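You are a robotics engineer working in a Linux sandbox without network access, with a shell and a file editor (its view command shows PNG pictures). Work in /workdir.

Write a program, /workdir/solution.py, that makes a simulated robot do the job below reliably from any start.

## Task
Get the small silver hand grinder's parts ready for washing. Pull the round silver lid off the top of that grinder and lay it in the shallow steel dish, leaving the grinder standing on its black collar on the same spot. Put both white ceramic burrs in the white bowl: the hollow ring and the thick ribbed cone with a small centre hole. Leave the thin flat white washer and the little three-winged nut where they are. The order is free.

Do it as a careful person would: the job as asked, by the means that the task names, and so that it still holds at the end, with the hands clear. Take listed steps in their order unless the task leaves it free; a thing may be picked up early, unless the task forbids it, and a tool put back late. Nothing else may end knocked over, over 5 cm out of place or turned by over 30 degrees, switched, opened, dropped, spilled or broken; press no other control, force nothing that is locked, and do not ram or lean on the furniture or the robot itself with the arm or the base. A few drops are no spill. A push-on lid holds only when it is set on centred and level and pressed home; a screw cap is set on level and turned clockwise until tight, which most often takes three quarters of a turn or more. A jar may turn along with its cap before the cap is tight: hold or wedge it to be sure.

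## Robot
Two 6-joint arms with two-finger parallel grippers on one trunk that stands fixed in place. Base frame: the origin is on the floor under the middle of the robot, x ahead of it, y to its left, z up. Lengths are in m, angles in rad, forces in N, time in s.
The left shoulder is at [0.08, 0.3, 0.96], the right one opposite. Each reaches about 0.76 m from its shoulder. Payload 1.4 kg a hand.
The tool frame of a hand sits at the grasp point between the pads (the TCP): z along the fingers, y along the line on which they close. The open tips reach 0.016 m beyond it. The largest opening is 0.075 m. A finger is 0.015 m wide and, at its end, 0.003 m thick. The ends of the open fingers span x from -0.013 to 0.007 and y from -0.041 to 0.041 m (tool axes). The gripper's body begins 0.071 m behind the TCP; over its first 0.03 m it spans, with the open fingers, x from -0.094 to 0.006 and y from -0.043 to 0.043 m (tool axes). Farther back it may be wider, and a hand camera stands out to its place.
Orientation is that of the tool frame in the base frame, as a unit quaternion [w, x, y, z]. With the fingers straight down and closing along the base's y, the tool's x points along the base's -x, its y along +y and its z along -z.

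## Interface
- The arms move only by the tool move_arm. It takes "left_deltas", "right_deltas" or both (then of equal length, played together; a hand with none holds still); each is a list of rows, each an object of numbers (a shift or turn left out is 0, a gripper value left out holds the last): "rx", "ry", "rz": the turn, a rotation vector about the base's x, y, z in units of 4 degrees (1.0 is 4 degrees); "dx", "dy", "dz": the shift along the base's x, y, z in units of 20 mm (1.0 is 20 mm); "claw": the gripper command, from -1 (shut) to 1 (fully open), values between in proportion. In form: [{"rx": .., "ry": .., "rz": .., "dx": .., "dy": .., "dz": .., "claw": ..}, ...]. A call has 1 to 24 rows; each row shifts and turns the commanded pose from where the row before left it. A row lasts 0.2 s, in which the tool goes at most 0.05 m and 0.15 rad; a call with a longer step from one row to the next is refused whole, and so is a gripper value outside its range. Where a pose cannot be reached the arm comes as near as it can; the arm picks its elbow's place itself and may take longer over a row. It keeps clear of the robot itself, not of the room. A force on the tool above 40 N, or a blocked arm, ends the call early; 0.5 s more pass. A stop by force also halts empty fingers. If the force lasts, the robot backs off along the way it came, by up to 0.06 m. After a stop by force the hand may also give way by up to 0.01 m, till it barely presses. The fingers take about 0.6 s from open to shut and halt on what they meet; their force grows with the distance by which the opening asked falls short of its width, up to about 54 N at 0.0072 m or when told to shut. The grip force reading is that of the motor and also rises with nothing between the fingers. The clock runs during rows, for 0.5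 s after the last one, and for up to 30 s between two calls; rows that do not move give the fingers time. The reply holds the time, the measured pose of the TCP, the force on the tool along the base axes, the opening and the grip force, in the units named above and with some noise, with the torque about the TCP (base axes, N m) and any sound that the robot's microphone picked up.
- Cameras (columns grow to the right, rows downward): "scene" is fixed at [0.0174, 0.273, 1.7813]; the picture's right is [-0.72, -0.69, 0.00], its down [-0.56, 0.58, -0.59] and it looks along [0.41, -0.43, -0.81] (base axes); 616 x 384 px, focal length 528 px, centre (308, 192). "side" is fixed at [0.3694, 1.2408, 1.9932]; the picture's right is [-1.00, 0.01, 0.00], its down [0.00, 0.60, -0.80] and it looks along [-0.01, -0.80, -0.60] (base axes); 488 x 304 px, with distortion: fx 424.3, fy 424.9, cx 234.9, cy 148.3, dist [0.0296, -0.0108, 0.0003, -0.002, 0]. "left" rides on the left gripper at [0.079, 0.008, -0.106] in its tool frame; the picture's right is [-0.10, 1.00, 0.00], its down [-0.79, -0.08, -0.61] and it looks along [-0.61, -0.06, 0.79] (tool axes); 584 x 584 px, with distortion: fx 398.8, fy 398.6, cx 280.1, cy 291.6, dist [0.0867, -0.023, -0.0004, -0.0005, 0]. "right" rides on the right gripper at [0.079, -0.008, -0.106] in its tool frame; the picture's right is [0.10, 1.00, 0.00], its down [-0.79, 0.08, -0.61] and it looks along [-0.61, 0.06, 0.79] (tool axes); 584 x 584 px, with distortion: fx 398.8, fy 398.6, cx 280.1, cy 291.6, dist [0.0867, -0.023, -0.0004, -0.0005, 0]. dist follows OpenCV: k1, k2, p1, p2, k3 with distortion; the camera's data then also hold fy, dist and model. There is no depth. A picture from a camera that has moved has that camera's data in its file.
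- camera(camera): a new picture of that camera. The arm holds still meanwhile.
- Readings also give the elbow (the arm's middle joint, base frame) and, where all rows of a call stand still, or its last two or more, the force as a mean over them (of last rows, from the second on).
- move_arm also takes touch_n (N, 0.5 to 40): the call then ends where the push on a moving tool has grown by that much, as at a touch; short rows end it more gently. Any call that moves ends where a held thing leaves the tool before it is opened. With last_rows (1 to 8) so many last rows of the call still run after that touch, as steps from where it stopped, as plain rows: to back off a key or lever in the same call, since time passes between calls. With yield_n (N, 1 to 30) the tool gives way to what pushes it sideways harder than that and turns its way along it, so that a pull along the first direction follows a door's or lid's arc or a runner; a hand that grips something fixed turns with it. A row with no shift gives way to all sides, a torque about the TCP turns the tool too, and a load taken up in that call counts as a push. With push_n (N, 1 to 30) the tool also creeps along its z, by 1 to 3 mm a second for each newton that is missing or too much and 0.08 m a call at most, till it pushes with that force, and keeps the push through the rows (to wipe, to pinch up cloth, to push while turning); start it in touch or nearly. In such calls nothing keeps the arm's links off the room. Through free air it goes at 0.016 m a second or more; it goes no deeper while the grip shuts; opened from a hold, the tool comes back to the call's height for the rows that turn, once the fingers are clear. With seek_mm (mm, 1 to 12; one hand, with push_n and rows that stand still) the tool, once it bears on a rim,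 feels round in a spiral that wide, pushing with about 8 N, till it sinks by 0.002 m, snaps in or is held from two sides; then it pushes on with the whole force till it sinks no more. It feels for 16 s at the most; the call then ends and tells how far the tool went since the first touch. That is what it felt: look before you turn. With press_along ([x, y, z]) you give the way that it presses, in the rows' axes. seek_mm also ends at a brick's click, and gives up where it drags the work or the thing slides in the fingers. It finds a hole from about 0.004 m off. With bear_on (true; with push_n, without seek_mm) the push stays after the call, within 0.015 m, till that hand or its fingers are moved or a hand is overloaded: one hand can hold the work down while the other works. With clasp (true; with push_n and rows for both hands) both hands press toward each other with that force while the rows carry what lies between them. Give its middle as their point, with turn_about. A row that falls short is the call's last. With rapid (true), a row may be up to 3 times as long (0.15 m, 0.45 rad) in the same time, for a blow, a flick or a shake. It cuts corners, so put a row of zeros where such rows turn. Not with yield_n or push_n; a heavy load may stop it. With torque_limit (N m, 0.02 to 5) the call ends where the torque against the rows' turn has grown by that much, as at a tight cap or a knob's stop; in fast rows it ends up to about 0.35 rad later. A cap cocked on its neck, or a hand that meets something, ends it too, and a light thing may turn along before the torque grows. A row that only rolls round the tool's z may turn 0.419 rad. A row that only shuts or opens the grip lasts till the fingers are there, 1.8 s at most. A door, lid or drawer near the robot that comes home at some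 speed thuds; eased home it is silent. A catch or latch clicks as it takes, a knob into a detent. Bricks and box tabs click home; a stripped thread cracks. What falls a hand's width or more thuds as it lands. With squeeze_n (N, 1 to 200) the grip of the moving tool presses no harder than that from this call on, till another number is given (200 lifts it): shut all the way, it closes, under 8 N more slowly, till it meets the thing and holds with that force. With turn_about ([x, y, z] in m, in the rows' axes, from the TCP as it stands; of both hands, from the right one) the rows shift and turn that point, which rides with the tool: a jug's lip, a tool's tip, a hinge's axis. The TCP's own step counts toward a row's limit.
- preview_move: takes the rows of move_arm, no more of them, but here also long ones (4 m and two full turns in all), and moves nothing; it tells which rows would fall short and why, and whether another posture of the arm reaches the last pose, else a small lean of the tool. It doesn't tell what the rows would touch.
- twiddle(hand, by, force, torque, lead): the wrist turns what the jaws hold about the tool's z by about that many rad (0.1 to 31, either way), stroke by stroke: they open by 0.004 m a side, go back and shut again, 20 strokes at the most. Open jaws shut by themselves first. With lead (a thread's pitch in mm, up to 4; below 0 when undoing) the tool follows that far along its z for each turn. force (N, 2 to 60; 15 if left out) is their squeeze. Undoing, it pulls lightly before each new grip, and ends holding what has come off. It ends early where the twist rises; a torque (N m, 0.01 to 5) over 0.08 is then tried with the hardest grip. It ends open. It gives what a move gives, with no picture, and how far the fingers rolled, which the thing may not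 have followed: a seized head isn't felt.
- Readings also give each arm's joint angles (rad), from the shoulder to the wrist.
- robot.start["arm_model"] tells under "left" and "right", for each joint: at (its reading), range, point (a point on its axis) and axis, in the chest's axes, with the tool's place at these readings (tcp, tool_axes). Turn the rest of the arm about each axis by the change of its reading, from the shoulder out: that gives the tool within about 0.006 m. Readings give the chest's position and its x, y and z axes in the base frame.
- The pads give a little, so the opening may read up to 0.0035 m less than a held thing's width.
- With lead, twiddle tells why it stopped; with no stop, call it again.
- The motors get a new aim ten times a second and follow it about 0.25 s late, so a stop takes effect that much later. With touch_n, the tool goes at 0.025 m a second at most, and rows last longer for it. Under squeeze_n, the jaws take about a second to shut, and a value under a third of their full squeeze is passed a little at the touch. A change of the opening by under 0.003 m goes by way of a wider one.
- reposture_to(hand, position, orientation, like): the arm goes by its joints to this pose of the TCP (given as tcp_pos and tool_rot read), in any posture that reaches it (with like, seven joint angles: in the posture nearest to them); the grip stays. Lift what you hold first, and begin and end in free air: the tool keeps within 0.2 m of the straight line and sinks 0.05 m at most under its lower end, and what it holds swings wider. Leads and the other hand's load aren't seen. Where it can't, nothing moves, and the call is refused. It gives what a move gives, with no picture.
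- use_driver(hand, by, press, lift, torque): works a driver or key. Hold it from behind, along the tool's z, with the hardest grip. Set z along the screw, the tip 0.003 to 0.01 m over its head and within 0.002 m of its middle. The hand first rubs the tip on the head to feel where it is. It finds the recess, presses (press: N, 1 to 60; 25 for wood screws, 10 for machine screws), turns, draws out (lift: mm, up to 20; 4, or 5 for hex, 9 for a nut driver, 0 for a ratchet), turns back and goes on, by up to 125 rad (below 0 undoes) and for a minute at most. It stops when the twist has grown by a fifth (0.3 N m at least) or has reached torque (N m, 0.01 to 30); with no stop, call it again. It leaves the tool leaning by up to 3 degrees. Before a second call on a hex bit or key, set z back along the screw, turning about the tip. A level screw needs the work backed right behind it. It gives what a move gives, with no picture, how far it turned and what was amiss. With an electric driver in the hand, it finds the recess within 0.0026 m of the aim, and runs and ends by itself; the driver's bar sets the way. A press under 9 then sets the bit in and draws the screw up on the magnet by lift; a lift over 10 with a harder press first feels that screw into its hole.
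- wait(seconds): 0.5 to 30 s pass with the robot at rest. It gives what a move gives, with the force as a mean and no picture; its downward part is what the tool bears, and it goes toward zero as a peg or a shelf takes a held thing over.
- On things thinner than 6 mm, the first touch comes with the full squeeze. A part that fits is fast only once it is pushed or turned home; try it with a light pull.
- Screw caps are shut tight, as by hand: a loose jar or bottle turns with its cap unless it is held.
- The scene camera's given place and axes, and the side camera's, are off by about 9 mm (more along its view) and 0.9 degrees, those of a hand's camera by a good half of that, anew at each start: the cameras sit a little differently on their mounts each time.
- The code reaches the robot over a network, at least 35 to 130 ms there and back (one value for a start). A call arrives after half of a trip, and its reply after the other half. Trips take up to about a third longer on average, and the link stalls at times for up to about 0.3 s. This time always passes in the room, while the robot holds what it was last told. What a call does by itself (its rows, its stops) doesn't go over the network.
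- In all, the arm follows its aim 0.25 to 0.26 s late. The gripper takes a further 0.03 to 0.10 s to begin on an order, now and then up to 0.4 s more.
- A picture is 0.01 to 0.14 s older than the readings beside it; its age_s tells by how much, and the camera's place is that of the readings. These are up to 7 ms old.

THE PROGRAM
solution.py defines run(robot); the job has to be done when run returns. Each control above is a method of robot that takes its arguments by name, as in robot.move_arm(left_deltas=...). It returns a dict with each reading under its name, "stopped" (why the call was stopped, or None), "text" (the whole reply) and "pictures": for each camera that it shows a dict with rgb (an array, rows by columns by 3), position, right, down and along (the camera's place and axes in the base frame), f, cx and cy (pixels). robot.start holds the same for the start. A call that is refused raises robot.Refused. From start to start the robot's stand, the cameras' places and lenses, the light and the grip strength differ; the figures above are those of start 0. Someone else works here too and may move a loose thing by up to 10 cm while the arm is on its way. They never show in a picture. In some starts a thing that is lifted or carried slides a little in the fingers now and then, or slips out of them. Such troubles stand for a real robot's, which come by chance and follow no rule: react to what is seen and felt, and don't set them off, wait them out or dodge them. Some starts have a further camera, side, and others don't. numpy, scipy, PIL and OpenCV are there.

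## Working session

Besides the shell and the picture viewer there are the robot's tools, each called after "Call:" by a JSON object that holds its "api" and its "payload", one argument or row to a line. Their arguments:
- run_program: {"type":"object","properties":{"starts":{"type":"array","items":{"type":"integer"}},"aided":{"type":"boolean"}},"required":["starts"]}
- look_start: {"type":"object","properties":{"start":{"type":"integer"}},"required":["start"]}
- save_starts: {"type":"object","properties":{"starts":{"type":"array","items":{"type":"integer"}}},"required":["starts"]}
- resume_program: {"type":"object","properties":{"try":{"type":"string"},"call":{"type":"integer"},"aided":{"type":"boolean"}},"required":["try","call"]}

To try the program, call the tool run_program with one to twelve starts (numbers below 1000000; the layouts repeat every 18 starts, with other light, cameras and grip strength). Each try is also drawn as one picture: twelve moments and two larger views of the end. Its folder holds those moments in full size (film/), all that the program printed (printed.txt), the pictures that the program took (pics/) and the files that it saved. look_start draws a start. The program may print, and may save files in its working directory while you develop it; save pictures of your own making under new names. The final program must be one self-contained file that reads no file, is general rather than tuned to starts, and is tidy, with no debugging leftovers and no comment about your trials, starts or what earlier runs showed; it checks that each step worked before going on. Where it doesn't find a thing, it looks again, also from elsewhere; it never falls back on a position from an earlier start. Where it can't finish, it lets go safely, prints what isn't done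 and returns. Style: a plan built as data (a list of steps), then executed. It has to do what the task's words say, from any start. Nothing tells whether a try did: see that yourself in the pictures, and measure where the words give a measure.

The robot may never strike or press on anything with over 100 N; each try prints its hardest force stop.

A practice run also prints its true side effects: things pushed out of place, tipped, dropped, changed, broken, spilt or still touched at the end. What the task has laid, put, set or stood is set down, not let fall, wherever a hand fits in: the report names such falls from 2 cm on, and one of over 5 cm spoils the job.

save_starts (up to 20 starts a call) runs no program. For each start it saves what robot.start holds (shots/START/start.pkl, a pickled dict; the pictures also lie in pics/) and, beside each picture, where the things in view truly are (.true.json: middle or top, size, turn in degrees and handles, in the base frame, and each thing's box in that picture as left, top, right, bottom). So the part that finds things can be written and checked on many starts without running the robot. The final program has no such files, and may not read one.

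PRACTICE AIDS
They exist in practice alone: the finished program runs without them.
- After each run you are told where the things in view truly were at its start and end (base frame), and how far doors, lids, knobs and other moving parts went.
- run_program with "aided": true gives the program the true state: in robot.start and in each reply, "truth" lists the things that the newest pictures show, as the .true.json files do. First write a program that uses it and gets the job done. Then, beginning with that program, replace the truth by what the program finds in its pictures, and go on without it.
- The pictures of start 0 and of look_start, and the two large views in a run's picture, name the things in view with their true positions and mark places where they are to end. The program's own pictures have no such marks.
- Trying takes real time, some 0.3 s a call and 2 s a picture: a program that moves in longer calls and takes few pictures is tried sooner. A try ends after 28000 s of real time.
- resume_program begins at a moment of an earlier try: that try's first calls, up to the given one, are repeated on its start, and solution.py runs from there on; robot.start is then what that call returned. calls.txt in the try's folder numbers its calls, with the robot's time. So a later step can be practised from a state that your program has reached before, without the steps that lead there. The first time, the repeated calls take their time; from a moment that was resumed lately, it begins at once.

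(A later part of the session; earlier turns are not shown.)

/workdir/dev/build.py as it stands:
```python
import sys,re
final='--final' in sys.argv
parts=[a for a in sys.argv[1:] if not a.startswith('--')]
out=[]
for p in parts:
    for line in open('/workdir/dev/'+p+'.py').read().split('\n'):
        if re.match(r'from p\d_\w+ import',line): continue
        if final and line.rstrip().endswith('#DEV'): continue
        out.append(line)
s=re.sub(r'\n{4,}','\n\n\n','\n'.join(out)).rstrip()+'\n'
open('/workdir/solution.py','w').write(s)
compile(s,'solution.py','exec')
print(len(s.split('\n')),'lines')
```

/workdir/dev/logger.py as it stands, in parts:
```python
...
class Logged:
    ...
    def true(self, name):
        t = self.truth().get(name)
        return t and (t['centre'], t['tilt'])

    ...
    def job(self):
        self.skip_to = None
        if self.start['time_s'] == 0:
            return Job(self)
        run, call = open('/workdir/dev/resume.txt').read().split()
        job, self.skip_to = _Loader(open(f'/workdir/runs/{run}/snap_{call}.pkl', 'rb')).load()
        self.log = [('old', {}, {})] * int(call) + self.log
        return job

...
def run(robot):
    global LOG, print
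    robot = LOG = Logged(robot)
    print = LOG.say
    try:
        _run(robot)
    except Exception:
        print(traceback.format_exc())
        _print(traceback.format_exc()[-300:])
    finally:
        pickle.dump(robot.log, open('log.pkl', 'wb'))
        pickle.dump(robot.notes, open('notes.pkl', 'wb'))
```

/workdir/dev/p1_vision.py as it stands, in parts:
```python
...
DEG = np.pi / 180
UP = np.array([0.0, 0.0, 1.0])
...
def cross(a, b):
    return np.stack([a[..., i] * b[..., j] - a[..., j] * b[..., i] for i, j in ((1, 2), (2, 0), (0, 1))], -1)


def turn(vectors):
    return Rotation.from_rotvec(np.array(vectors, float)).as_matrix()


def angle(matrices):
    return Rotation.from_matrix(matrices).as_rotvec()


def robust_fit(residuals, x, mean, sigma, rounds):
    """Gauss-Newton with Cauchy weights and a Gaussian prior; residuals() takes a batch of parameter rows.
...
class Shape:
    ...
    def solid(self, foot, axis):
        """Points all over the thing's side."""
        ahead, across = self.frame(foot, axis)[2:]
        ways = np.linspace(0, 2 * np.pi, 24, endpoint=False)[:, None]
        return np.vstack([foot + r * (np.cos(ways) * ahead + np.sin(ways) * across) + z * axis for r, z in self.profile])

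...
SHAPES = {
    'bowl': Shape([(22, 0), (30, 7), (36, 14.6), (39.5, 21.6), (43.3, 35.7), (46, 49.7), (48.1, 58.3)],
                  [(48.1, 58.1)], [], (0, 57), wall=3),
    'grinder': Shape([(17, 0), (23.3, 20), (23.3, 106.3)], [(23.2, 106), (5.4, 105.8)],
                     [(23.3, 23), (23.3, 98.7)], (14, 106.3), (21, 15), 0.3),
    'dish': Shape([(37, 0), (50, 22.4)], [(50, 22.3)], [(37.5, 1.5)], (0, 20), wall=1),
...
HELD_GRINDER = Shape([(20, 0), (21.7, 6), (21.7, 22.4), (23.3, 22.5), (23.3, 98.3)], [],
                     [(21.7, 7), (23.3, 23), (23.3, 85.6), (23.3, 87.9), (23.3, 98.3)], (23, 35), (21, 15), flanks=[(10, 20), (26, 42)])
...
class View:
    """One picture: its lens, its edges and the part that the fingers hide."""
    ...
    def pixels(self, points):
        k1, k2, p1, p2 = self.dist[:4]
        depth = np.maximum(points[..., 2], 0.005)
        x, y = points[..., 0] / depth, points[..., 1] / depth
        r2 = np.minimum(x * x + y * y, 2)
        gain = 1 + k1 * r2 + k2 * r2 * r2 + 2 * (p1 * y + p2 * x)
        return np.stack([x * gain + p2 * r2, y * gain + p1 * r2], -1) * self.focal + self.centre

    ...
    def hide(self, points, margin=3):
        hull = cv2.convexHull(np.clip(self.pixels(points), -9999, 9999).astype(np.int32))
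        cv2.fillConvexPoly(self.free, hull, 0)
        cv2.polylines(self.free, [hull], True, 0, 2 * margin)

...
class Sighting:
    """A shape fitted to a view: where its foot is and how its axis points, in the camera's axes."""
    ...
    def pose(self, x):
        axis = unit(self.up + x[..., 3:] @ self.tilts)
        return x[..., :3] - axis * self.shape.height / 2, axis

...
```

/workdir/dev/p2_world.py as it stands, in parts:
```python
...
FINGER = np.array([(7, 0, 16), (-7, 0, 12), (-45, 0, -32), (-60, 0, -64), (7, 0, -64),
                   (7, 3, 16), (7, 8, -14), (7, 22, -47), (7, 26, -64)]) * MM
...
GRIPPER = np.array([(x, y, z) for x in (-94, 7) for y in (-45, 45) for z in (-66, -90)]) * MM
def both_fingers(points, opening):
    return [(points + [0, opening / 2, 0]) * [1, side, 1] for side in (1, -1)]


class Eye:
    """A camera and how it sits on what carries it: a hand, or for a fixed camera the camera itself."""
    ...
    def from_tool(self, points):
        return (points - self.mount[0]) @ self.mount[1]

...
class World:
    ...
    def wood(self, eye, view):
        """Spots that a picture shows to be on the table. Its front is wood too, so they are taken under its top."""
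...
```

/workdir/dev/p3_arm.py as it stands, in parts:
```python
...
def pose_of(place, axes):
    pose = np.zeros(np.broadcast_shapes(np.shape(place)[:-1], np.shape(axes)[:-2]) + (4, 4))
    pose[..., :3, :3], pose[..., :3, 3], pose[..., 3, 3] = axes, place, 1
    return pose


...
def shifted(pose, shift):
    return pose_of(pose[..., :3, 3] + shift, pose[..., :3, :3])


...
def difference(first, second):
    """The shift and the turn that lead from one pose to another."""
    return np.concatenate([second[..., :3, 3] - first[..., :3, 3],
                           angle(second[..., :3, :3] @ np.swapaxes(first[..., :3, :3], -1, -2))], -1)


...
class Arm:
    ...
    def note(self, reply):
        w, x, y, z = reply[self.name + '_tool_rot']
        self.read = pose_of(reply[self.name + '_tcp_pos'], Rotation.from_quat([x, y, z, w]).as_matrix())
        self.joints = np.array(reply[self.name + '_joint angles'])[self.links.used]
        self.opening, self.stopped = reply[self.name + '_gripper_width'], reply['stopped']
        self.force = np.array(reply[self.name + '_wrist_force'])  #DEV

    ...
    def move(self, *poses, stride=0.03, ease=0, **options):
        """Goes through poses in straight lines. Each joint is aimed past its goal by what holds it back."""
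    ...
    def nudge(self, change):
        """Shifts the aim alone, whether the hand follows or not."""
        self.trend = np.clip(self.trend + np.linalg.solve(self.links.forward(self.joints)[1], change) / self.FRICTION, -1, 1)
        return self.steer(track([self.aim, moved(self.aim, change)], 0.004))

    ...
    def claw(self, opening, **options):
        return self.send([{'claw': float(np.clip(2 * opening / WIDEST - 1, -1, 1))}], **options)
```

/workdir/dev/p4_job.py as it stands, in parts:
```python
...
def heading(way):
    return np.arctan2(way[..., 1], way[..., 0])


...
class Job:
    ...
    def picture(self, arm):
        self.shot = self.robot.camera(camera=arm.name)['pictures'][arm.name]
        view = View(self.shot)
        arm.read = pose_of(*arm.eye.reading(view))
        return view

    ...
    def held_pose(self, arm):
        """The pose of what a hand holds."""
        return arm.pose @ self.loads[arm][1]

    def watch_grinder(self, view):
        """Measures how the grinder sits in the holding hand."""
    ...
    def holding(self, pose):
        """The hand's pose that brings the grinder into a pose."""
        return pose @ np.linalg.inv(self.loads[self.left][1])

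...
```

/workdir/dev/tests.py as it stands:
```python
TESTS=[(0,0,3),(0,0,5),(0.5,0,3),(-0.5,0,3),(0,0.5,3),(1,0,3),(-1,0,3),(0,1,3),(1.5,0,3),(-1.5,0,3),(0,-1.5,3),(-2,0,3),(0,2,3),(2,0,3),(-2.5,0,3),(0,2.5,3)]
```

Call:
{"api": "run_program", "payload": {
  "starts": [4],
  "aided": true
}}

```text
start 4: the program ran to its end; ended at 234 s after 167 calls; force stops 0; side effects: grinder is still touched; picture: runs/015_start4/film.png
truly, at the start (base frame, m): small coffee grinder middle [0.63, -0.07, 0.961], turned 90.0 degrees; small grinder cone burr middle [0.64, 0.05, 0.908], turned 90.0 degrees; white cupping bowl middle [0.53, 0.03, 0.929], turned 90.0 degrees; small grinder ring burr middle [0.6, 0.13, 0.907], turned 90.0 degrees; small grinder catch cup middle [0.515, -0.296, 0.926], turned 90.0 degrees; steel parts dish middle [0.56, -0.19, 0.912], turned 90.0 degrees; dark roast jar middle [0.5, -0.64, 0.947], turned 90.0 degrees; coffee press middle [0.54, 0.63, 0.986], turned 110.0 degrees; dark roast jar lid middle [0.5, -0.64, 0.996], turned 90.0 degrees; small grinder lid middle [0.63, -0.07, 1.0], turned 90.0 degrees; plunger middle [0.549, 0.605, 1.023], turned 110.0 degrees
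truly, at the end (base frame, m): small coffee grinder middle [0.623, -0.071, 0.971], turned 90.0 degrees; small grinder cone burr middle [0.532, 0.03, 0.915], turned 113.0 degrees; white cupping bowl middle [0.53, 0.03, 0.929], turned 90.0 degrees; small grinder ring burr middle [0.533, 0.03, 0.914], turned 78.0 degrees; small grinder shaft middle [0.622, -0.071, 0.956], turned to 0.0 degrees (shut 0.0, open 360.0); small grinder lid middle [0.558, -0.191, 0.913], turned -63.0 degrees; steel parts dish middle [0.56, -0.19, 0.912], turned 90.0 degrees; small grinder click washer middle [0.775, 0.008, 0.902], turned 105.0 degrees; small grinder adjustment nut middle [0.805, -0.012, 0.903], turned 130.0 degrees; small grinder catch cup middle [0.515, -0.296, 0.926], turned 90.0 degrees; small grinder crank knob middle [0.848, -0.169, 0.923], turned to -0.0 degrees (shut 0.0, open 360.0); small grinder crank handle middle [0.867, -0.121, 0.902], turned -112.0 degrees; glass succulent planter middle [1.0, -0.05, 0.942], turned 90.0 degrees; dark roast jar lid middle [0.5, -0.64, 0.996], turned 90.0 degrees
truly, parts that move: small grinder crank knob turns from 0 (shut) to 360 (open) degrees: -0 at the start, -0 to -0 on the way, -0 at the end; small grinder shaft turns from 0 (shut) to 360 (open) degrees: -0 at the start, -0 to -0 on the way, 0 at the end
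```

```bash
cd /workdir/runs; sed -n '/STEP hold the grinder/,$p' 015_start4/trace.txt | grep -v 'move\|travel' | cut -c1-210
```

```text
 55 STEP hold the grinder T96
 55   pull plan 109 [ 0.459 -0.058  0.9  ] yaws -14.999999999999998 -90.0 [90. 55.] slack 0.024 room [10, 10, 10, 10, 10, 10, 10, 10, 10, 10, 10, 10, 10, 10, 10, 10, 10, 10]
 55   goal grinder [ 0.62  -0.065  0.958] yaw -15 pitch 65
 58 look l -1.2 1.4 7.3 0.5 -1.9 -2.0 | grin 0.86/1 (-1 2) bowl 0.40/2 (-2 3) t38
 61   settle 2 [ 1.  -0.3  0.6]
 62 look l -3.7 0.3 7.5 0.8 -1.7 -0.9 | grin 0.89/2 (-1 4) wash 0.86/2 (-4 5) t39
 65   settle 2 [-0.1 -0.  -0.9]
 66 look l -3.6 0.2 7.6 0.9 -1.7 -0.7 | grin 0.90/0 (-2 4) wash 0.84/1 (-4 5) t40
 66   home error [ 0.4 -0.2 -0.3  0.6  0.4 -0. ] lead [ 0.8  2.3 -7.4  0.8  0.4  0.1]
 67   grasp grinder 0.0459
 68    held 0.88 in hand [-0.2 -0.1 -0.2 -0.   0.1  0. ] foot [-0.2 -0.5  0.3] tilt [-0.32  0.58] ([0.63, -0.07, 0.961], 0)
 77   settle 8 [-0.7 -0.1 -0.4]
 78 look l -4.1 0.6 6.8 1.0 -1.3 -0.7 | wash 0.84/1 (-4 5) t41
 78    held 0.85 in hand [-0.2 -0.1 -0.2 -0.   0.   0. ] foot [-2.5  0.3  7.2] tilt [0.65 0.02] ([0.629, -0.07, 0.967], 1)
 79   settle 0 [-1.7  0.8 -0.6]
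 80 look l -4.0 -3.8 6.1 1.1 -2.0 -0.7 | dish 0.67/2 (-0 1) t42
 80    held 0.82 in hand [-0.3 -0.1 -0.  -0.  -0.   0.1] foot [-50.5 -11.5   7.1] tilt [-0.38 -0.74] ([0.579, -0.08, 0.968], 1)
 82   settle 1 [-1.1 -0.1  0.1]
 83 look l -3.5 -6.1 7.8 1.0 -2.5 -1.2 | cup 0.80/1 (-1 0) dish 0.35/1 (-1 1) t43
 83    held 0.54 in hand [-0.2 -0.2 -0.3 -0.   0.2  0. ] foot [-90.5 -10.4  10.2] tilt [-0.04 -0.2 ] ([0.538, -0.077, 0.97], 1)
 85   settle 1 [ 0.7 -1.1  1.2]
 86 look l -2.6 -4.7 8.7 0.6 -2.7 -0.6 | cup 0.44/1 (-0 1) dish 0.34/1 (-1 2) t44
 86    held 0.87 in hand [-0.2 -0.1 -0.1 -0.   0.1  0. ] foot [-129.1   -9.3   10.7] tilt [-0.32  0.68] ([0.499, -0.074, 0.969], 1)
 93   settle 6 [-1.  -1.8 -1.6]
 94 look l -3.3 -6.7 11.4 0.4 -3.1 -1.2 | cup 0.58/2 (-1 1) t45
 94    held 0.84 in hand [-0.4 -0.   0.1 -0.  -0.1  0.1] foot [-171.2    9.7    9.3] tilt [-0.07  0.03] ([0.456, -0.056, 0.965], 1)
 94 STEP get at the lid T154
 94   goal grinder [ 0.457 -0.06   1.018] yaw 90 pitch 55
 97 look r 1.5 -0.4 3.0 -0.2 2.4 -0.4 | grin 0.74/0 (0 -1) bowl 0.61/1 (1 6) t46
 98   settle 0 [ 1.6 -0.1 -0.5]
 99 look r 0.8 -0.6 2.0 -0.5 2.7 -0.7 | grin 0.76/0 (-0 -1) bowl 0.71/1 (2 6) t47
106   settle 6 [-0.7  0.4 -0.2]
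107 look r -0.2 -0.8 2.3 -0.8 2.8 -0.6 | grin 0.85/1 (-0 -1) bowl 0.64/5 (3 7) t48
107   lid at [-2.  -1.2 -0.4 -0.7 -0.1  0.2]
107 STEP pull the lid off T171
108   grasp lid 0.0459
110   pull 0 [-0.9  0.3 -0.  -0.2 -0.3  0. ] [-1.  -1.   1.9 -0.1 -0.1  0.1] [-0.2 -0.3 -3.2] [-3.4  1.2 -0.3] 0.0459 ([0.455, -0.056, 1.005], 1) ([0.456, -0.056, 0.965], 1)
112   pull 1 [-0.5 -2.   4.2 -1.2 -0.4 -0.2] [-0.2 -3.7  5.9 -1.2 -0.1 -0.3] [-3.6  0.  -5. ] [ 1.1 -0.4  0.4] 0.0459 ([0.455, -0.058, 1.009], 2) ([0.456, -0.059, 0.969], 2)
114   pull 2 [-0.8 -3.2  6.5 -1.7  0.1 -0.3] [-0.8 -5.   7.5 -1.7  0.4 -0.4] [-5.2  0.1 -6.5] [ 0.9 -1.3  0.8] 0.0459 ([0.455, -0.059, 1.011], 2) ([0.455, -0.06, 0.971], 2)
116   pull 3 [-0.4 -4.4  8.8 -2.2  0.1 -0.5] [-0.5 -6.3  9.3 -2.2  0.3 -0.5] [-4.8  0.2 -7.8] [-0.4 -0.2  0.3] 0.0459 ([0.455, -0.06, 1.013], 3) ([0.456, -0.062, 0.974], 3)
118   pull 4 [-0.7 -4.8 12.1 -2.5  0.4 -0.4] [-0.9 -6.8 12.6 -2.5  0.6 -0.5] [-6.5 -0.8 -7.8] [ 0.4 -1.1  0.4] 0.0459 ([0.455, -0.06, 1.016], 3) ([0.455, -0.062, 0.977], 3)
120   pull 5 [-0.2 -5.  13.9 -2.8  0.5 -0.4] [-0.7 -7.4 14.3 -2.9  0.6 -0.4] [-6.9 -0.7 -8.4] [ 0.3 -0.9  1. ] 0.0459 ([0.455, -0.061, 1.018], 3) ([0.455, -0.063, 0.979], 3)
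122   pull 6 [ 0.  -5.4 17.  -3.3  0.5 -0.4] [-0.3 -7.8 16.9 -3.2  0.6 -0.4] [-6.7  0.  -9.3] [ 0.9 -2.   2.3] 0.0459 ([0.455, -0.061, 1.021], 4) ([0.456, -0.064, 0.981], 4)
124   pull 7 [ 0.5 -5.7 20.1 -3.6  0.6 -0.4] [ 0.3 -8.5 19.5 -3.4  0.5 -0.5] [-6.4 -0.1 -9.8] [ 0.2 -1.5  2.5] 0.0459 ([0.456, -0.061, 1.024], 4) ([0.456, -0.064, 0.984], 4)
126   pull 8 [ 0.5 -6.5 23.2 -3.9  0.8 -0.4] [ 0.8 -9.4 22.6 -3.9  0.1 -0.7] [ -8.6  -0.3 -10.8] [ 1.1 -1.9  3. ] 0.0459 ([0.456, -0.062, 1.027], 4) ([0.456, -0.065, 0.987], 4)
128   pull 9 [ 0.4 -6.2 26.8 -4.1  1.1 -0.5] [ 1.4 -9.8 24.9 -4.2 -0.5 -0.9] [-6.7  0.4 -9.5] [-0.2 -1.6  2.5] 0.0459 ([0.456, -0.062, 1.03], 4) ([0.457, -0.065, 0.99], 5)
130   pull 10 [ 0.7 -6.9 30.9 -4.3  1.3 -0.6] [  2.2 -10.5  28.3  -4.6  -1.   -1.1] [-0.4  0.6 -7.3] [ 0.5 -1.7  4.1] 0.0459 ([0.456, -0.063, 1.034], 5) ([0.457, -0.066, 0.994], 5)
132   pull 11 [ 1.  -7.1 33.5 -4.5  1.4 -0.6] [  2.5 -11.2  30.6  -4.8  -1.3  -1. ] [ -6.2  -0.2 -10.8] [ 1.8 -0.9  3.8] 0.0459 ([0.456, -0.063, 1.037], 5) ([0.458, -0.066, 0.996], 6)
134   pull 12 [ 1.2 -7.6 36.9 -4.8  1.4 -0.5] [  2.7 -11.6  33.6  -5.2  -1.2  -0.9] [ -6.9  -0.4 -12. ] [ 1.6 -1.9  5.1] 0.0459 ([0.456, -0.063, 1.041], 5) ([0.458, -0.067, 1.0], 6)
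136   pull 13 [ 2.3 -7.6 40.9 -5.1  1.4 -0.3] [  3.6 -11.9  37.3  -5.6  -1.3  -1. ] [ -7.5  -1.  -13.1] [ 1.8 -2.9  5.8] 0.0459 ([0.457, -0.063, 1.045], 6) ([0.459, -0.067, 1.004], 6)
138   pull 14 [ 2.9 -7.7 44.6 -5.5  1.4 -0.2] [  4.2 -12.3  40.6  -5.8  -1.5  -0.8] [ -7.9  -1.  -12.8] [ 1.7 -1.1  6.3] 0.0459 ([0.458, -0.063, 1.048], 6) ([0.459, -0.067, 1.007], 7)
140   pull 15 [ 2.8 -7.6 49.  -5.5  1.9 -0.8] [  6.4 -13.   42.7  -6.1  -4.4  -2.2] [ -5.2   0.2 -11.6] [ 1.6 -1.   5.2] 0.0455 ([0.458, -0.063, 1.052], 6) ([0.461, -0.068, 1.01], 9)
142   pull 16 [ 2.  -9.1 54.7 -5.5  2.8 -1.3] [  8.4 -15.2  45.6  -6.9  -6.9  -3.4] [ -8.3   0.4 -13.8] [ 1.4 -1.7  5. ] 0.0455 ([0.457, -0.065, 1.058], 6) ([0.462, -0.071, 1.013], 11)
144   pull 17 [ 0.6 -0.2 85.9 -0.9 -0.  -0. ] [ 1.5 -4.7 12.5 -1.7 -1.7 -0.7] [4.3 1.7 0.8] [ 1.4 -0.3  1.5] 0.0455 ([0.456, -0.055, 1.091], 2) ([0.458, -0.06, 0.976], 3)
145    held 0.75 in hand [-0.3 -0.  -0.2 -0.   0.1  0. ] foot [-161.1    8.    20.1] tilt [-1.69  1.52] ([0.458, -0.06, 0.976], 3)
145 STEP lay the lid in the dish T196
145   goal dish [ 0.561 -0.186  0.922] yaw 13 pitch 54
147 look r 5.7 4.6 -3.0 1.2 1.5 0.2 | dish 0.85/1 (4 5) wash 0.75/1 (1 7) t51
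148   settle 0 [0.3 1.9 0.5]
149 look r 7.0 3.2 -3.6 1.2 1.6 0.4 | dish 0.77/1 (4 5) t52
150   settle 0 [-1.   0.1 -0.1]
154 look r 5.6 2.6 -3.2 1.2 1.6 -0.0 | dish 0.84/0 (4 5) wash 0.79/3 (1 7) cup 0.44/1 (5 5) t53
157 look r 3.3 0.2 -0.7 1.1 1.3 0.1 | dish 0.82/0 (4 5) cup 0.63/1 (5 4) wash 0.60/0 (-1 8) bowl 0.72/17 (3 7) t54
157 STEP bring the grinder back T215
158   settle 0 [-1.8 -1.8 -2.4]
159 look l 1.8 -6.4 9.0 -0.1 -3.2 -0.6 | cup 0.54/1 (5 4) dish 0.42/2 (4 5) t55
159    held 0.82 in hand [-0.3 -0.  -0.1 -0.  -0.1  0. ] foot [-170.     9.7    3.4] tilt [ 0.66 -0.13] ([0.454, -0.055, 0.961], 1)
160   settle 0 [ 1.2 -2.9  0.3]
161 look l 0.8 -6.1 8.0 0.3 -3.1 -0.6 | dish 0.37/0 (4 5) t55
161    held 0.81 in hand [-0.2 -0.1 -0.3 -0.   0.2  0.1] foot [-123.5  -10.4    7.6] tilt [ 0.67 -0.79] ([0.5, -0.078, 0.967], 1)
162   settle 0 [-1.  -0.2  0.4]
163 look l 2.0 -4.0 7.6 0.8 -3.1 -0.5 | cup 0.82/1 (4 4) dish 0.46/1 (4 5) t56
163    held 0.56 in hand [-0.1 -0.2 -0.4  0.   0.4 -0. ] foot [-79.9  -6.3   8.4] tilt [ 0.47 -0.45] ([0.546, -0.072, 0.969], 1)
164   settle 0 [-1.2 -0.8 -1.3]
165 look l 2.8 -0.4 6.9 1.2 -2.6 -0.5 | dish 0.59/1 (3 5) t58
165    held 0.81 in hand [-0.1 -0.1 -0.2 -0.   0.2  0.1] foot [-41.9  -5.5   6.5] tilt [ 0.63 -0.67] ([0.584, -0.074, 0.967], 2)
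166   settle 0 [ 0.2 -1.2  2.2]
167 look l 2.4 0.4 6.7 1.1 -1.6 -0.4 | wash 0.85/1 (-1 7) t58
167    held 0.82 in hand [-0.1 -0.1 -0.4 -0.   0.3  0. ] foot [-2.5 -0.4 10.5] tilt [1.34 0.33] ([0.623, -0.071, 0.971], 1)
167 STEP stand the grinder on its spot T234
```

```bash
cd /workdir/dev; cat > x7.py <<'EOF'
from p4_job import *
def fmt(d): return np.round(d*np.repeat([1e3,1/DEG],3),1)
def run(robot):
    J=LOG.job();a=J.left;a.error=J.home_error;F=J.home[:3,:3]
    def state(tag):
        J.watch_grinder(J.picture(a));now=J.held_pose(a)
        print(tag,'foot',np.round((now[:3,3]-J.home[:3,3])@F*1e3,1),'tilt',np.round((now[:3,2]@F)[:2]/DEG,2),'lead',fmt(difference(a.read,a.aim)),LOG.true('grinder'))
        return now
    for tx,ty in TESTS:
        want=J.home@pose_of(0,turn([-ty*DEG,tx*DEG,0]))
        for attempt in range(3):
            J.watch_grinder(J.picture(a))
            goal=J.holding(shifted(want,UP*0.003))
            a.move(shifted(goal,UP*0.003),goal,stride=0.003)
            for k in range(12):
                miss=difference(a.pose,goal);fm=difference(J.held_pose(a),shifted(want,UP*0.003))
                if abs(fm[2])<0.0012 and np.linalg.norm(miss[3:5])<0.4*DEG and np.linalg.norm(fm[:2])<0.005: break
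                a.nudge(miss*0.7)
            state(f'want {tx} {ty} tries {k}')
            for k in range(4):
                lead=difference(a.read,a.aim);down=J.home_lead[2]+0.002-lead[2]
                if down>-0.001: break
                a.nudge(np.r_[0,0,down,0,0,0])
            a.note(robot.wait(seconds=0.5))
            now=state(f'   down {k}')
            if np.linalg.norm(difference(now,want)[3:5])<0.7*DEG: break
        stood=J.held_pose(a);stood=pose_of(stood[:3,3]*[1,1,0]+J.home[:3,3]*UP,F);p0=a.pose
        a.claw(0.056);a.note(robot.wait(seconds=1.5));J.picture(a)
        print('   RESULT jump',fmt(difference(p0,a.pose)),LOG.true('grinder'))
        if (LOG.true('grinder') or (0,90))[1]>10: return
        a.claw(0,squeeze_n=200);J.loads[a]='grinder',np.linalg.inv(a.pose)@stood
EOF
echo "TESTS=[(0,0),(0,0),(1,0),(-1,0),(0,1),(0,-1),(1.7,0),(-1.7,0),(0,1.7),(0,-1.7),(2.4,0),(-2.4,0),(0,2.4),(0,-2.4),(3,0),(-3,0)]" > tests.py; echo "015_start4 167" > resume.txt; python3 build.py p1_vision p2_world p3_arm p4_job x7 tests logger
```

```text
1233 lines
```

Call:
{"api": "resume_program", "payload": {
  "try": "015_start4",
  "call": 167,
  "aided": true
}}

```text
start 4: the program ran to its end; ended at 407 s after 191 calls; force stops 0; side effects: grinder tipped; grinder was pushed out of place; picture: runs/016_start4/film.png
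truly, at the start (base frame, m): small coffee grinder middle [0.63, -0.07, 0.961], turned 90.0 degrees; small grinder cone burr middle [0.64, 0.05, 0.908], turned 90.0 degrees; white cupping bowl middle [0.53, 0.03, 0.929], turned 90.0 degrees; small grinder ring burr middle [0.6, 0.13, 0.907], turned 90.0 degrees; small grinder catch cup middle [0.515, -0.296, 0.926], turned 90.0 degrees; steel parts dish middle [0.56, -0.19, 0.912], turned 90.0 degrees; dark roast jar middle [0.5, -0.64, 0.947], turned 90.0 degrees; coffee press middle [0.54, 0.63, 0.986], turned 110.0 degrees; dark roast jar lid middle [0.5, -0.64, 0.996], turned 90.0 degrees; small grinder lid middle [0.63, -0.07, 1.0], turned 90.0 degrees; plunger middle [0.549, 0.605, 1.023], turned 110.0 degrees
truly, at the end (base frame, m): small coffee grinder middle [0.732, -0.058, 0.924], turned 96.0 degrees; small grinder cone burr middle [0.532, 0.03, 0.915], turned 113.0 degrees; white cupping bowl middle [0.53, 0.03, 0.929], turned 90.0 degrees; small grinder ring burr middle [0.533, 0.03, 0.914], turned 78.0 degrees; small grinder burr spring middle [0.696, -0.062, 0.924], slid to 0.0025 (shut 0.0, open 0.002); small grinder shaft middle [0.717, -0.06, 0.924], turned to 0.3 degrees (shut 0.0, open 360.0); small grinder lid middle [0.558, -0.191, 0.913], turned -63.0 degrees; steel parts dish middle [0.56, -0.19, 0.912], turned 90.0 degrees; small grinder click washer middle [0.775, 0.008, 0.902], turned 105.0 degrees; small grinder adjustment nut middle [0.805, -0.012, 0.903], turned 130.0 degrees; small grinder crank knob middle [0.848, -0.169, 0.923], turned to -0.0 degrees (shut 0.0, open 360.0); small grinder catch cup middle [0.515, -0.296, 0.926], turned 90.0 degrees; small grinder crank handle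 middle [0.867, -0.121, 0.902], turned -112.0 degrees; glass succulent planter middle [1.0, -0.05, 0.942], turned 90.0 degrees; dark roast jar lid middle [0.5, -0.64, 0.996], turned 90.0 degrees
truly, parts that move: small grinder crank knob turns from 0 (shut) to 360 (open) degrees: -0 at the start, -0 to -0 on the way, -0 at the end; small grinder shaft turns from 0 (shut) to 360 (open) degrees: 0 at the start, 0 to 0.6 on the way, 0.3 at the end; small grinder burr spring slides from 0 (shut) to 2 (open) mm: 2.5 at the start, 2.5 to 2.5 on the way, 2.5 at the end
```

```bash
cd /workdir/runs; grep -v 'held 0' 016_start4/trace.txt | cut -c1-170
```

```text
170 want 0 0 tries 0 foot [-0.3  1.2  1.8] tilt [0.28 0.13] lead [ 4.7  0.7  2.4 -0.3 -1.8  0.3] ([0.63, -0.069, 0.962], 0)
173    down 1 foot [ 1.8  0.4 -0.1] tilt [-0.43  0.41] lead [ 3.4  1.6 -3.4  0.1 -1.1  0.3] ([0.631, -0.07, 0.961], 1)
176    RESULT jump [ 2.1 -0.9  2.  -0.5 -0.9  0.1] ([0.632, -0.07, 0.961], 0)
181 want 0 0 tries 1 foot [ 0.2 -1.4  0.7] tilt [-0.06  0.01] lead [-0.9  1.   7.2 -0.2 -0.5 -0.1] ([0.631, -0.069, 0.961], 0)
184    down 1 foot [ 2.5 -1.9 -0.2] tilt [-1.03  0.38] lead [-2.2  1.5 -4.4  0.4  0.3 -0.2] ([0.632, -0.07, 0.961], 1)
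195 want 0 0 tries 8 foot [-1.5 -0.2  0.1] tilt [0.3  0.23] lead [ 1.2  0.2  5.9 -0.4 -1.1 -0.1] ([0.629, -0.068, 0.961], 0)
198    down 1 foot [ 3.  -2.5 -0.3] tilt [-1.34  0.86] lead [-1.2  2.5 -4.8  0.7  0.3 -0.1] ([0.632, -0.07, 0.961], 2)
210 want 0 0 tries 9 foot [-1.5  0.1  0.3] tilt [0.31 0.22] lead [-2.3  2.7  1.3  0.7  0.3 -0.2] ([0.629, -0.068, 0.961], 0)
213    down 1 foot [-1.5  0.4  0. ] tilt [0.28 0.21] lead [-2.3  2.4 -5.1  0.7  0.3 -0.2] ([0.629, -0.068, 0.961], 0)
216    RESULT jump [-0.1 -0.  -0.3  0.   0.   0. ] ([0.629, -0.068, 0.961], 0)
226 want 1 0 tries 6 foot [-0.2 -0.   0. ] tilt [0.86 0.33] lead [-1.3  1.3 -5.8  0.2  0.5 -0.4] ([0.631, -0.069, 0.961], 1)
228    down 0 foot [-0.2  0.  -0.1] tilt [0.93 0.34] lead [-1.3  1.3 -5.7  0.2  0.4 -0.4] ([0.631, -0.069, 0.961], 1)
231    RESULT jump [-0.8 -0.4 -3.5  0.   0.3 -0.3] ([0.63, -0.069, 0.961], 0)
235 want -1 0 tries 0 foot [ 2.3 -3.3  0.4] tilt [-1.21  0.18] lead [-3.5  3.3 -1.   0.9  0.2 -0.1] ([0.632, -0.07, 0.961], 1)
238    down 1 foot [ 2.9 -3.1 -0. ] tilt [-1.61  0.28] lead [-3.8  3.1 -4.9  1.1  0.6 -0.1] ([0.632, -0.07, 0.961], 2)
241    RESULT jump [-1.   0.5 -1.5  0.3  0.3  0. ] ([0.633, -0.071, 0.961], 0)
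248 want 0 1 tries 3 foot [-0.7  0.7  0.1] tilt [0.04 1.06] lead [-2.8  2.2  5.6 -0.2  0.1 -0.2] ([0.63, -0.067, 0.961], 1)
251    down 1 foot [ 1.1 -0.3 -0.2] tilt [-0.89  1.46] lead [-3.6  3.  -4.8  0.5  0.9 -0.3] ([0.63, -0.068, 0.961], 2)
266 want 0 1 tries 11 foot [-1.5  0.2  0.2] tilt [0.19 1.06] lead [ 2.  -0.7  5.  -0.3 -1.1  0. ] ([0.629, -0.067, 0.961], 1)
269    down 1 foot [ 0.7 -1.1 -0.3] tilt [-0.52  1.37] lead [ 0.7  0.7 -4.8  0.3 -0.5  0. ] ([0.631, -0.068, 0.961], 1)
272    RESULT jump [ 0.2  0.6 -0.4  0.   0.   0. ] ([0.631, -0.069, 0.961], 0)
286 want 0 -1 tries 10 foot [-0.9 -0.   0.2] tilt [ 0.03 -0.83] lead [-3.8 -0.6  8.7  0.2 -0.4 -0.7] ([0.63, -0.067, 0.961], 1)
289    down 1 foot [-0.8 -0.3  0.1] tilt [-0.37 -0.63] lead [-3.6 -0.5 -5.3  0.5 -0.1 -0.7] ([0.63, -0.067, 0.961], 1)
292    RESULT jump [0.6 0.6 0.1 0.  0.  0.1] ([0.631, -0.067, 0.961], 0)
308 want 1.7 0 tries 11 foot [-0.6 -0.8  0.4] tilt [1.6  0.28] lead [-1.6  3.1  5.1  0.4 -0.  -0.1] ([0.631, -0.07, 0.961], 2)
311    down 1 foot [ 0.8 -1.3 -0.2] tilt [1.   0.57] lead [-2.5  3.6 -4.7  0.8  0.5 -0.1] ([0.632, -0.07, 0.961], 1)
326 want 1.7 0 tries 11 foot [-0.6 -0.   0. ] tilt [1.73 0.14] lead [-0.2  0.5  3.5 -0.1 -0.2 -0.2] ([0.631, -0.069, 0.961], 2)
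329    down 1 foot [-0.2 -0.7 -0.2] tilt [1.42 0.25] lead [-0.1  1.  -5.1  0.   0.1 -0.2] ([0.632, -0.069, 0.961], 1)
332    RESULT jump [ 0.1 -0.2 -0.1 -0.1  0.   0.1] ([0.63, -0.069, 0.961], 0)
337 want -1.7 0 tries 1 foot [ 0.2 -2.3  1.4] tilt [-1.83  0.29] lead [-2.6  2.8 -0.1  0.8 -0.2 -0.1] ([0.629, -0.069, 0.962], 2)
340    down 1 foot [ 0.3 -2.2  2.4] tilt [-2.29  0.47] lead [-2.4  2.5 -6.2  1.   0.2 -0.1] ([0.628, -0.069, 0.963], 2)
352 want -1.7 0 tries 9 foot [ 0.1 -0.8  2. ] tilt [-2.13  0.15] lead [ 3.3 -0.7 -1.4 -1.  -1.   0.2] ([0.628, -0.068, 0.963], 2)
355    down 1 foot [ 0.5 -0.6  1.6] tilt [-2.25  0.21] lead [ 2.9 -0.9 -4.9 -1.  -0.9  0.2] ([0.628, -0.068, 0.963], 2)
358    RESULT jump [ 2.1 -1.2  3.  -0.7 -0.7  0.1] ([0.732, -0.058, 0.924], 90)
```

```bash
cd /workdir/dev; cat > t15.py <<'EOF'
import pickle,sys,time
from p4_job import *
np.set_printoptions(precision=2,suppress=True,linewidth=200)
def load(run):
    d=f'/workdir/runs/{run}/';return pickle.load(open(d+'log.pkl','rb')),{n['i']:n for n in pickle.load(open(d+'notes.pkl','rb'))}
base,i0=sys.argv[1],int(sys.argv[2])
log,notes=load(base);n=notes[i0]
eye=Eye('left',log[0][2]['pictures']['left'],(np.zeros(3),np.eye(3)));eye.told,eye.mount=n['told'],n['mount']
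ref=View(log[i0][2]['pictures']['left']);fit=Sighting(ref,HELD_GRINDER,*n['fits']['grinder'][:2])
for op in (0.075,0.06,0.046):
    for part in both_fingers(FINGER,op)+[GRIPPER]: ref.hide(eye.from_tool(part),12)
ref.hide(SHAPES['grinder'].solid(fit.foot,fit.axis),15)
def band(v,s):
    g=np.log(v.light+10);return cv2.GaussianBlur(g,(0,0),s)-cv2.GaussianBlur(g,(0,0),3*s)
def align(view,x0):
    x=x0
    for s in (4,2,1.2):
        a,b=band(ref,s),band(view,s)
        uv=np.argwhere(cv2.erode(ref.free,np.ones((9,9)))[::3,::3])[:,::-1]*3
        g=np.hypot(*np.gradient(a))[uv[:,1],uv[:,0]]
        rays=np.c_[(uv-ref.centre)/ref.focal,np.ones(len(uv))]
        down=rays@fit.axis/(fit.foot@fit.axis)
        keep=(g>np.quantile(g,0.5))&((ref.wood[uv[:,1],uv[:,0]])|(down<0))
        pts=(rays/np.maximum(down,0.5)[:,None])[keep];u=ref.pixels(pts);want=map_coordinates(a,(u[:,1],u[:,0]),order=1)
        def res(x):
            u=view.pixels((pts-x[...,None,:3])@turn(x[...,3:]));return (map_coordinates(b,(u[...,1],u[...,0]),order=1)-want)/0.015
        x,info=robust_fit(res,x,x0,np.repeat([0.0005,0.2*DEG],3),5)
    return x,np.median(np.abs(res(x))),np.sqrt(np.diag(np.linalg.inv(info)))
p0,A0=eye.pose(ref,n['error'])
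F=turn(UP*heading(A0[:,2]))
for run in sys.argv[3:]:
    L,_=load(run);k=0
    for i,(name,kw,r) in enumerate(L):
        if name=='camera' and 'left' in r['pictures'] and (run!=base or i>i0):
            v=View(r['pictures']['left']);p,A=eye.pose(v,n['error'])
            if np.linalg.norm(p-p0)>0.02: continue
            k+=1
            if k%2 and len(L)>300: continue
            x0=np.r_[(p-p0)@A0,angle(A0.T@A)];t=time.time();x,m,s=align(v,x0);d=(x-x0).reshape(2,3)@A0.T@F
            foot=(x-x0)[:3]+cross((x-x0)[3:],fit.foot)
            T=[(t['centre'],t['tilt']) for t in r.get('truth',[]) if t['name'].endswith('coffee grinder')]
            print(run,i,'cam',d[0]*1e3,'rot',d[1]/DEG,'foot dz %.2f'%(foot@fit.axis*1e3),'res %.2f'%m,T,'%.1fs'%(time.time()-t))
EOF
python3 t15.py 015_start4 66 015_start4 016_start4 | cut -c1-150; python3 t15.py 010_start4 66 012_start4 | cut -c1-150 | head -8
```

```text
015_start4 68 cam [-0.09  0.1   0.16] rot [-0.    0.01 -0.  ] foot dz 0.13 res 0.24 [([0.63, -0.07, 0.961], 0)] 0.1s
015_start4 78 cam [ 0.38  0.78 -1.75] rot [ 0.24  0.15 -0.03] foot dz -2.10 res 0.37 [([0.629, -0.07, 0.967], 1)] 0.1s
015_start4 167 cam [ 0.46  0.37 -1.03] rot [ 0.18  0.08 -0.16] foot dz -1.23 res 0.40 [([0.623, -0.071, 0.971], 1)] 0.1s
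016_start4 170 cam [-0.14 -0.07 -0.36] rot [ 0.05  0.05 -0.07] foot dz -0.48 res 0.29 [([0.63, -0.069, 0.962], 0)] 0.1s
016_start4 176 cam [-0.64 -0.21  0.29] rot [0.   0.05 0.01] foot dz 0.19 res 0.28 [([0.632, -0.07, 0.961], 0)] 0.1s
016_start4 181 cam [-0.11  1.8  -0.3 ] rot [0.11 0.1  0.27] foot dz -0.51 res 0.29 [([0.631, -0.069, 0.961], 0)] 0.1s
016_start4 185 cam [-0.2   1.72  0.37] rot [0.08 0.   0.26] foot dz 0.39 res 0.32 [([0.632, -0.07, 0.961], 1)] 0.1s
016_start4 198 cam [-0.71  1.2   0.42] rot [ 0.05 -0.03  0.23] foot dz 0.51 res 0.30 [([0.632, -0.07, 0.961], 2)] 0.1s
016_start4 210 cam [-0.27  0.84 -0.04] rot [0.05 0.06 0.14] foot dz -0.17 res 0.27 [([0.629, -0.068, 0.961], 0)] 0.1s
016_start4 216 cam [-0.46  0.6   0.34] rot [0.02 0.06 0.11] foot dz 0.20 res 0.28 [([0.629, -0.068, 0.961], 0)] 0.1s
016_start4 226 cam [0.25 0.33 0.04] rot [0.11 0.03 0.06] foot dz -0.04 res 0.27 [([0.631, -0.069, 0.961], 1)] 0.1s
016_start4 231 cam [-0.36  0.25 -0.08] rot [0.06 0.02 0.03] foot dz -0.11 res 0.31 [([0.63, -0.069, 0.961], 0)] 0.1s
016_start4 235 cam [-0.13  2.07 -0.11] rot [ 0.01 -0.    0.3 ] foot dz -0.08 res 0.36 [([0.632, -0.07, 0.961], 1)] 0.1s
016_start4 241 cam [-0.19  1.98  0.07] rot [-0.01 -0.04  0.27] foot dz 0.19 res 0.37 [([0.633, -0.071, 0.961], 0)] 0.1s
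016_start4 248 cam [-0.59 -0.16 -0.16] rot [ 0.04 -0.09  0.1 ] foot dz 0.06 res 0.47 [([0.63, -0.067, 0.961], 1)] 0.1s
016_start4 252 cam [-0.47  0.13  0.03] rot [ 0.01 -0.16  0.14] foot dz 0.42 res 0.51 [([0.63, -0.068, 0.961], 2)] 0.1s
016_start4 269 cam [-0.64  0.87  0.15] rot [-0.02 -0.13  0.17] foot dz 0.47 res 0.49 [([0.631, -0.068, 0.961], 1)] 0.1s
016_start4 274 cam [-0.47  0.73  0.27] rot [-0.02 -0.15  0.22] foot dz 0.65 res 0.46 [([0.631, -0.068, 0.961], 0)] 0.1s
016_start4 289 cam [0.32 0.59 0.53] rot [ 0.02 -0.11  0.43] foot dz 0.80 res 0.51 [([0.63, -0.067, 0.961], 1)] 0.1s
016_start4 294 cam [-0.12  0.37  0.22] rot [ 0.01 -0.12  0.31] foot dz 0.51 res 0.52 [([0.631, -0.067, 0.961], 0)] 0.1s
016_start4 311 cam [-0.6   0.42  0.08] rot [-0.02 -0.11  0.13] foot dz 0.36 res 0.42 [([0.632, -0.07, 0.961], 1)] 0.1s
016_start4 326 cam [-0.76  0.55 -0.02] rot [ 0.04 -0.07  0.15] foot dz 0.17 res 0.41 [([0.631, -0.069, 0.961], 2)] 0.1s
016_start4 332 cam [-0.77  0.92  0.29] rot [ 0.02 -0.07  0.16] foot dz 0.49 res 0.43 [([0.63, -0.069, 0.961], 0)] 0.1s
016_start4 337 cam [-0.36  0.96  0.14] rot [ 0.02 -0.1   0.37] foot dz 0.39 res 0.47 [([0.629, -0.069, 0.962], 2)] 0.1s
016_start4 341 cam [-0.39  0.84  0.49] rot [-0.   -0.12  0.39] foot dz 0.79 res 0.47 [([0.628, -0.069, 0.963], 2)] 0.1s
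016_start4 355 cam [-0.72  1.07  1.03] rot [ 0.1  -0.07  0.22] foot dz 1.23 res 0.48 [([0.628, -0.068, 0.963], 2)] 0.1s
012_start4 2 cam [ 0.31  0.18 -1.02] rot [ 0.11  0.1  -0.13] foot dz -1.25 res 0.34 [([0.628, -0.068, 0.966], 2)] 0.1s
012_start4 11 cam [ 1.08  1.14 -1.34] rot [0.   0.22 0.01] foot dz -1.87 res 0.36 [([0.631, -0.068, 0.961], 1)] 0.1s
012_start4 14 cam [ 0.84  0.95 -1.36] rot [0.07 0.23 0.04] foot dz -1.91 res 0.37 [([0.631, -0.067, 0.961], 1)] 0.1s
012_start4 17 cam [ 0.68  0.89 -1.28] rot [0.06 0.24 0.03] foot dz -1.86 res 0.38 [([0.631, -0.067, 0.961], 1)] 0.1s
012_start4 20 cam [ 1.02  1.58 -1.14] rot [0.05 0.23 0.1 ] foot dz -1.68 res 0.38 [([0.631, -0.067, 0.961], 1)] 0.1s
012_start4 23 cam [ 1.19  0.41 -1.24] rot [0.07 0.25 0.04] foot dz -1.84 res 0.37 [([0.63, -0.067, 0.961], 0)] 0.1s
012_start4 26 cam [ 0.88  0.89 -1.72] rot [0.21 0.17 0.01] foot dz -2.11 res 0.40 [([0.628, -0.066, 0.964], 1)] 0.1s
012_start4 30 cam [ 0.74  1.   -1.72] rot [ 0.14  0.17 -0.07] foot dz -2.13 res 0.40 [([0.631, -0.069, 0.964], 0)] 0.1s
```

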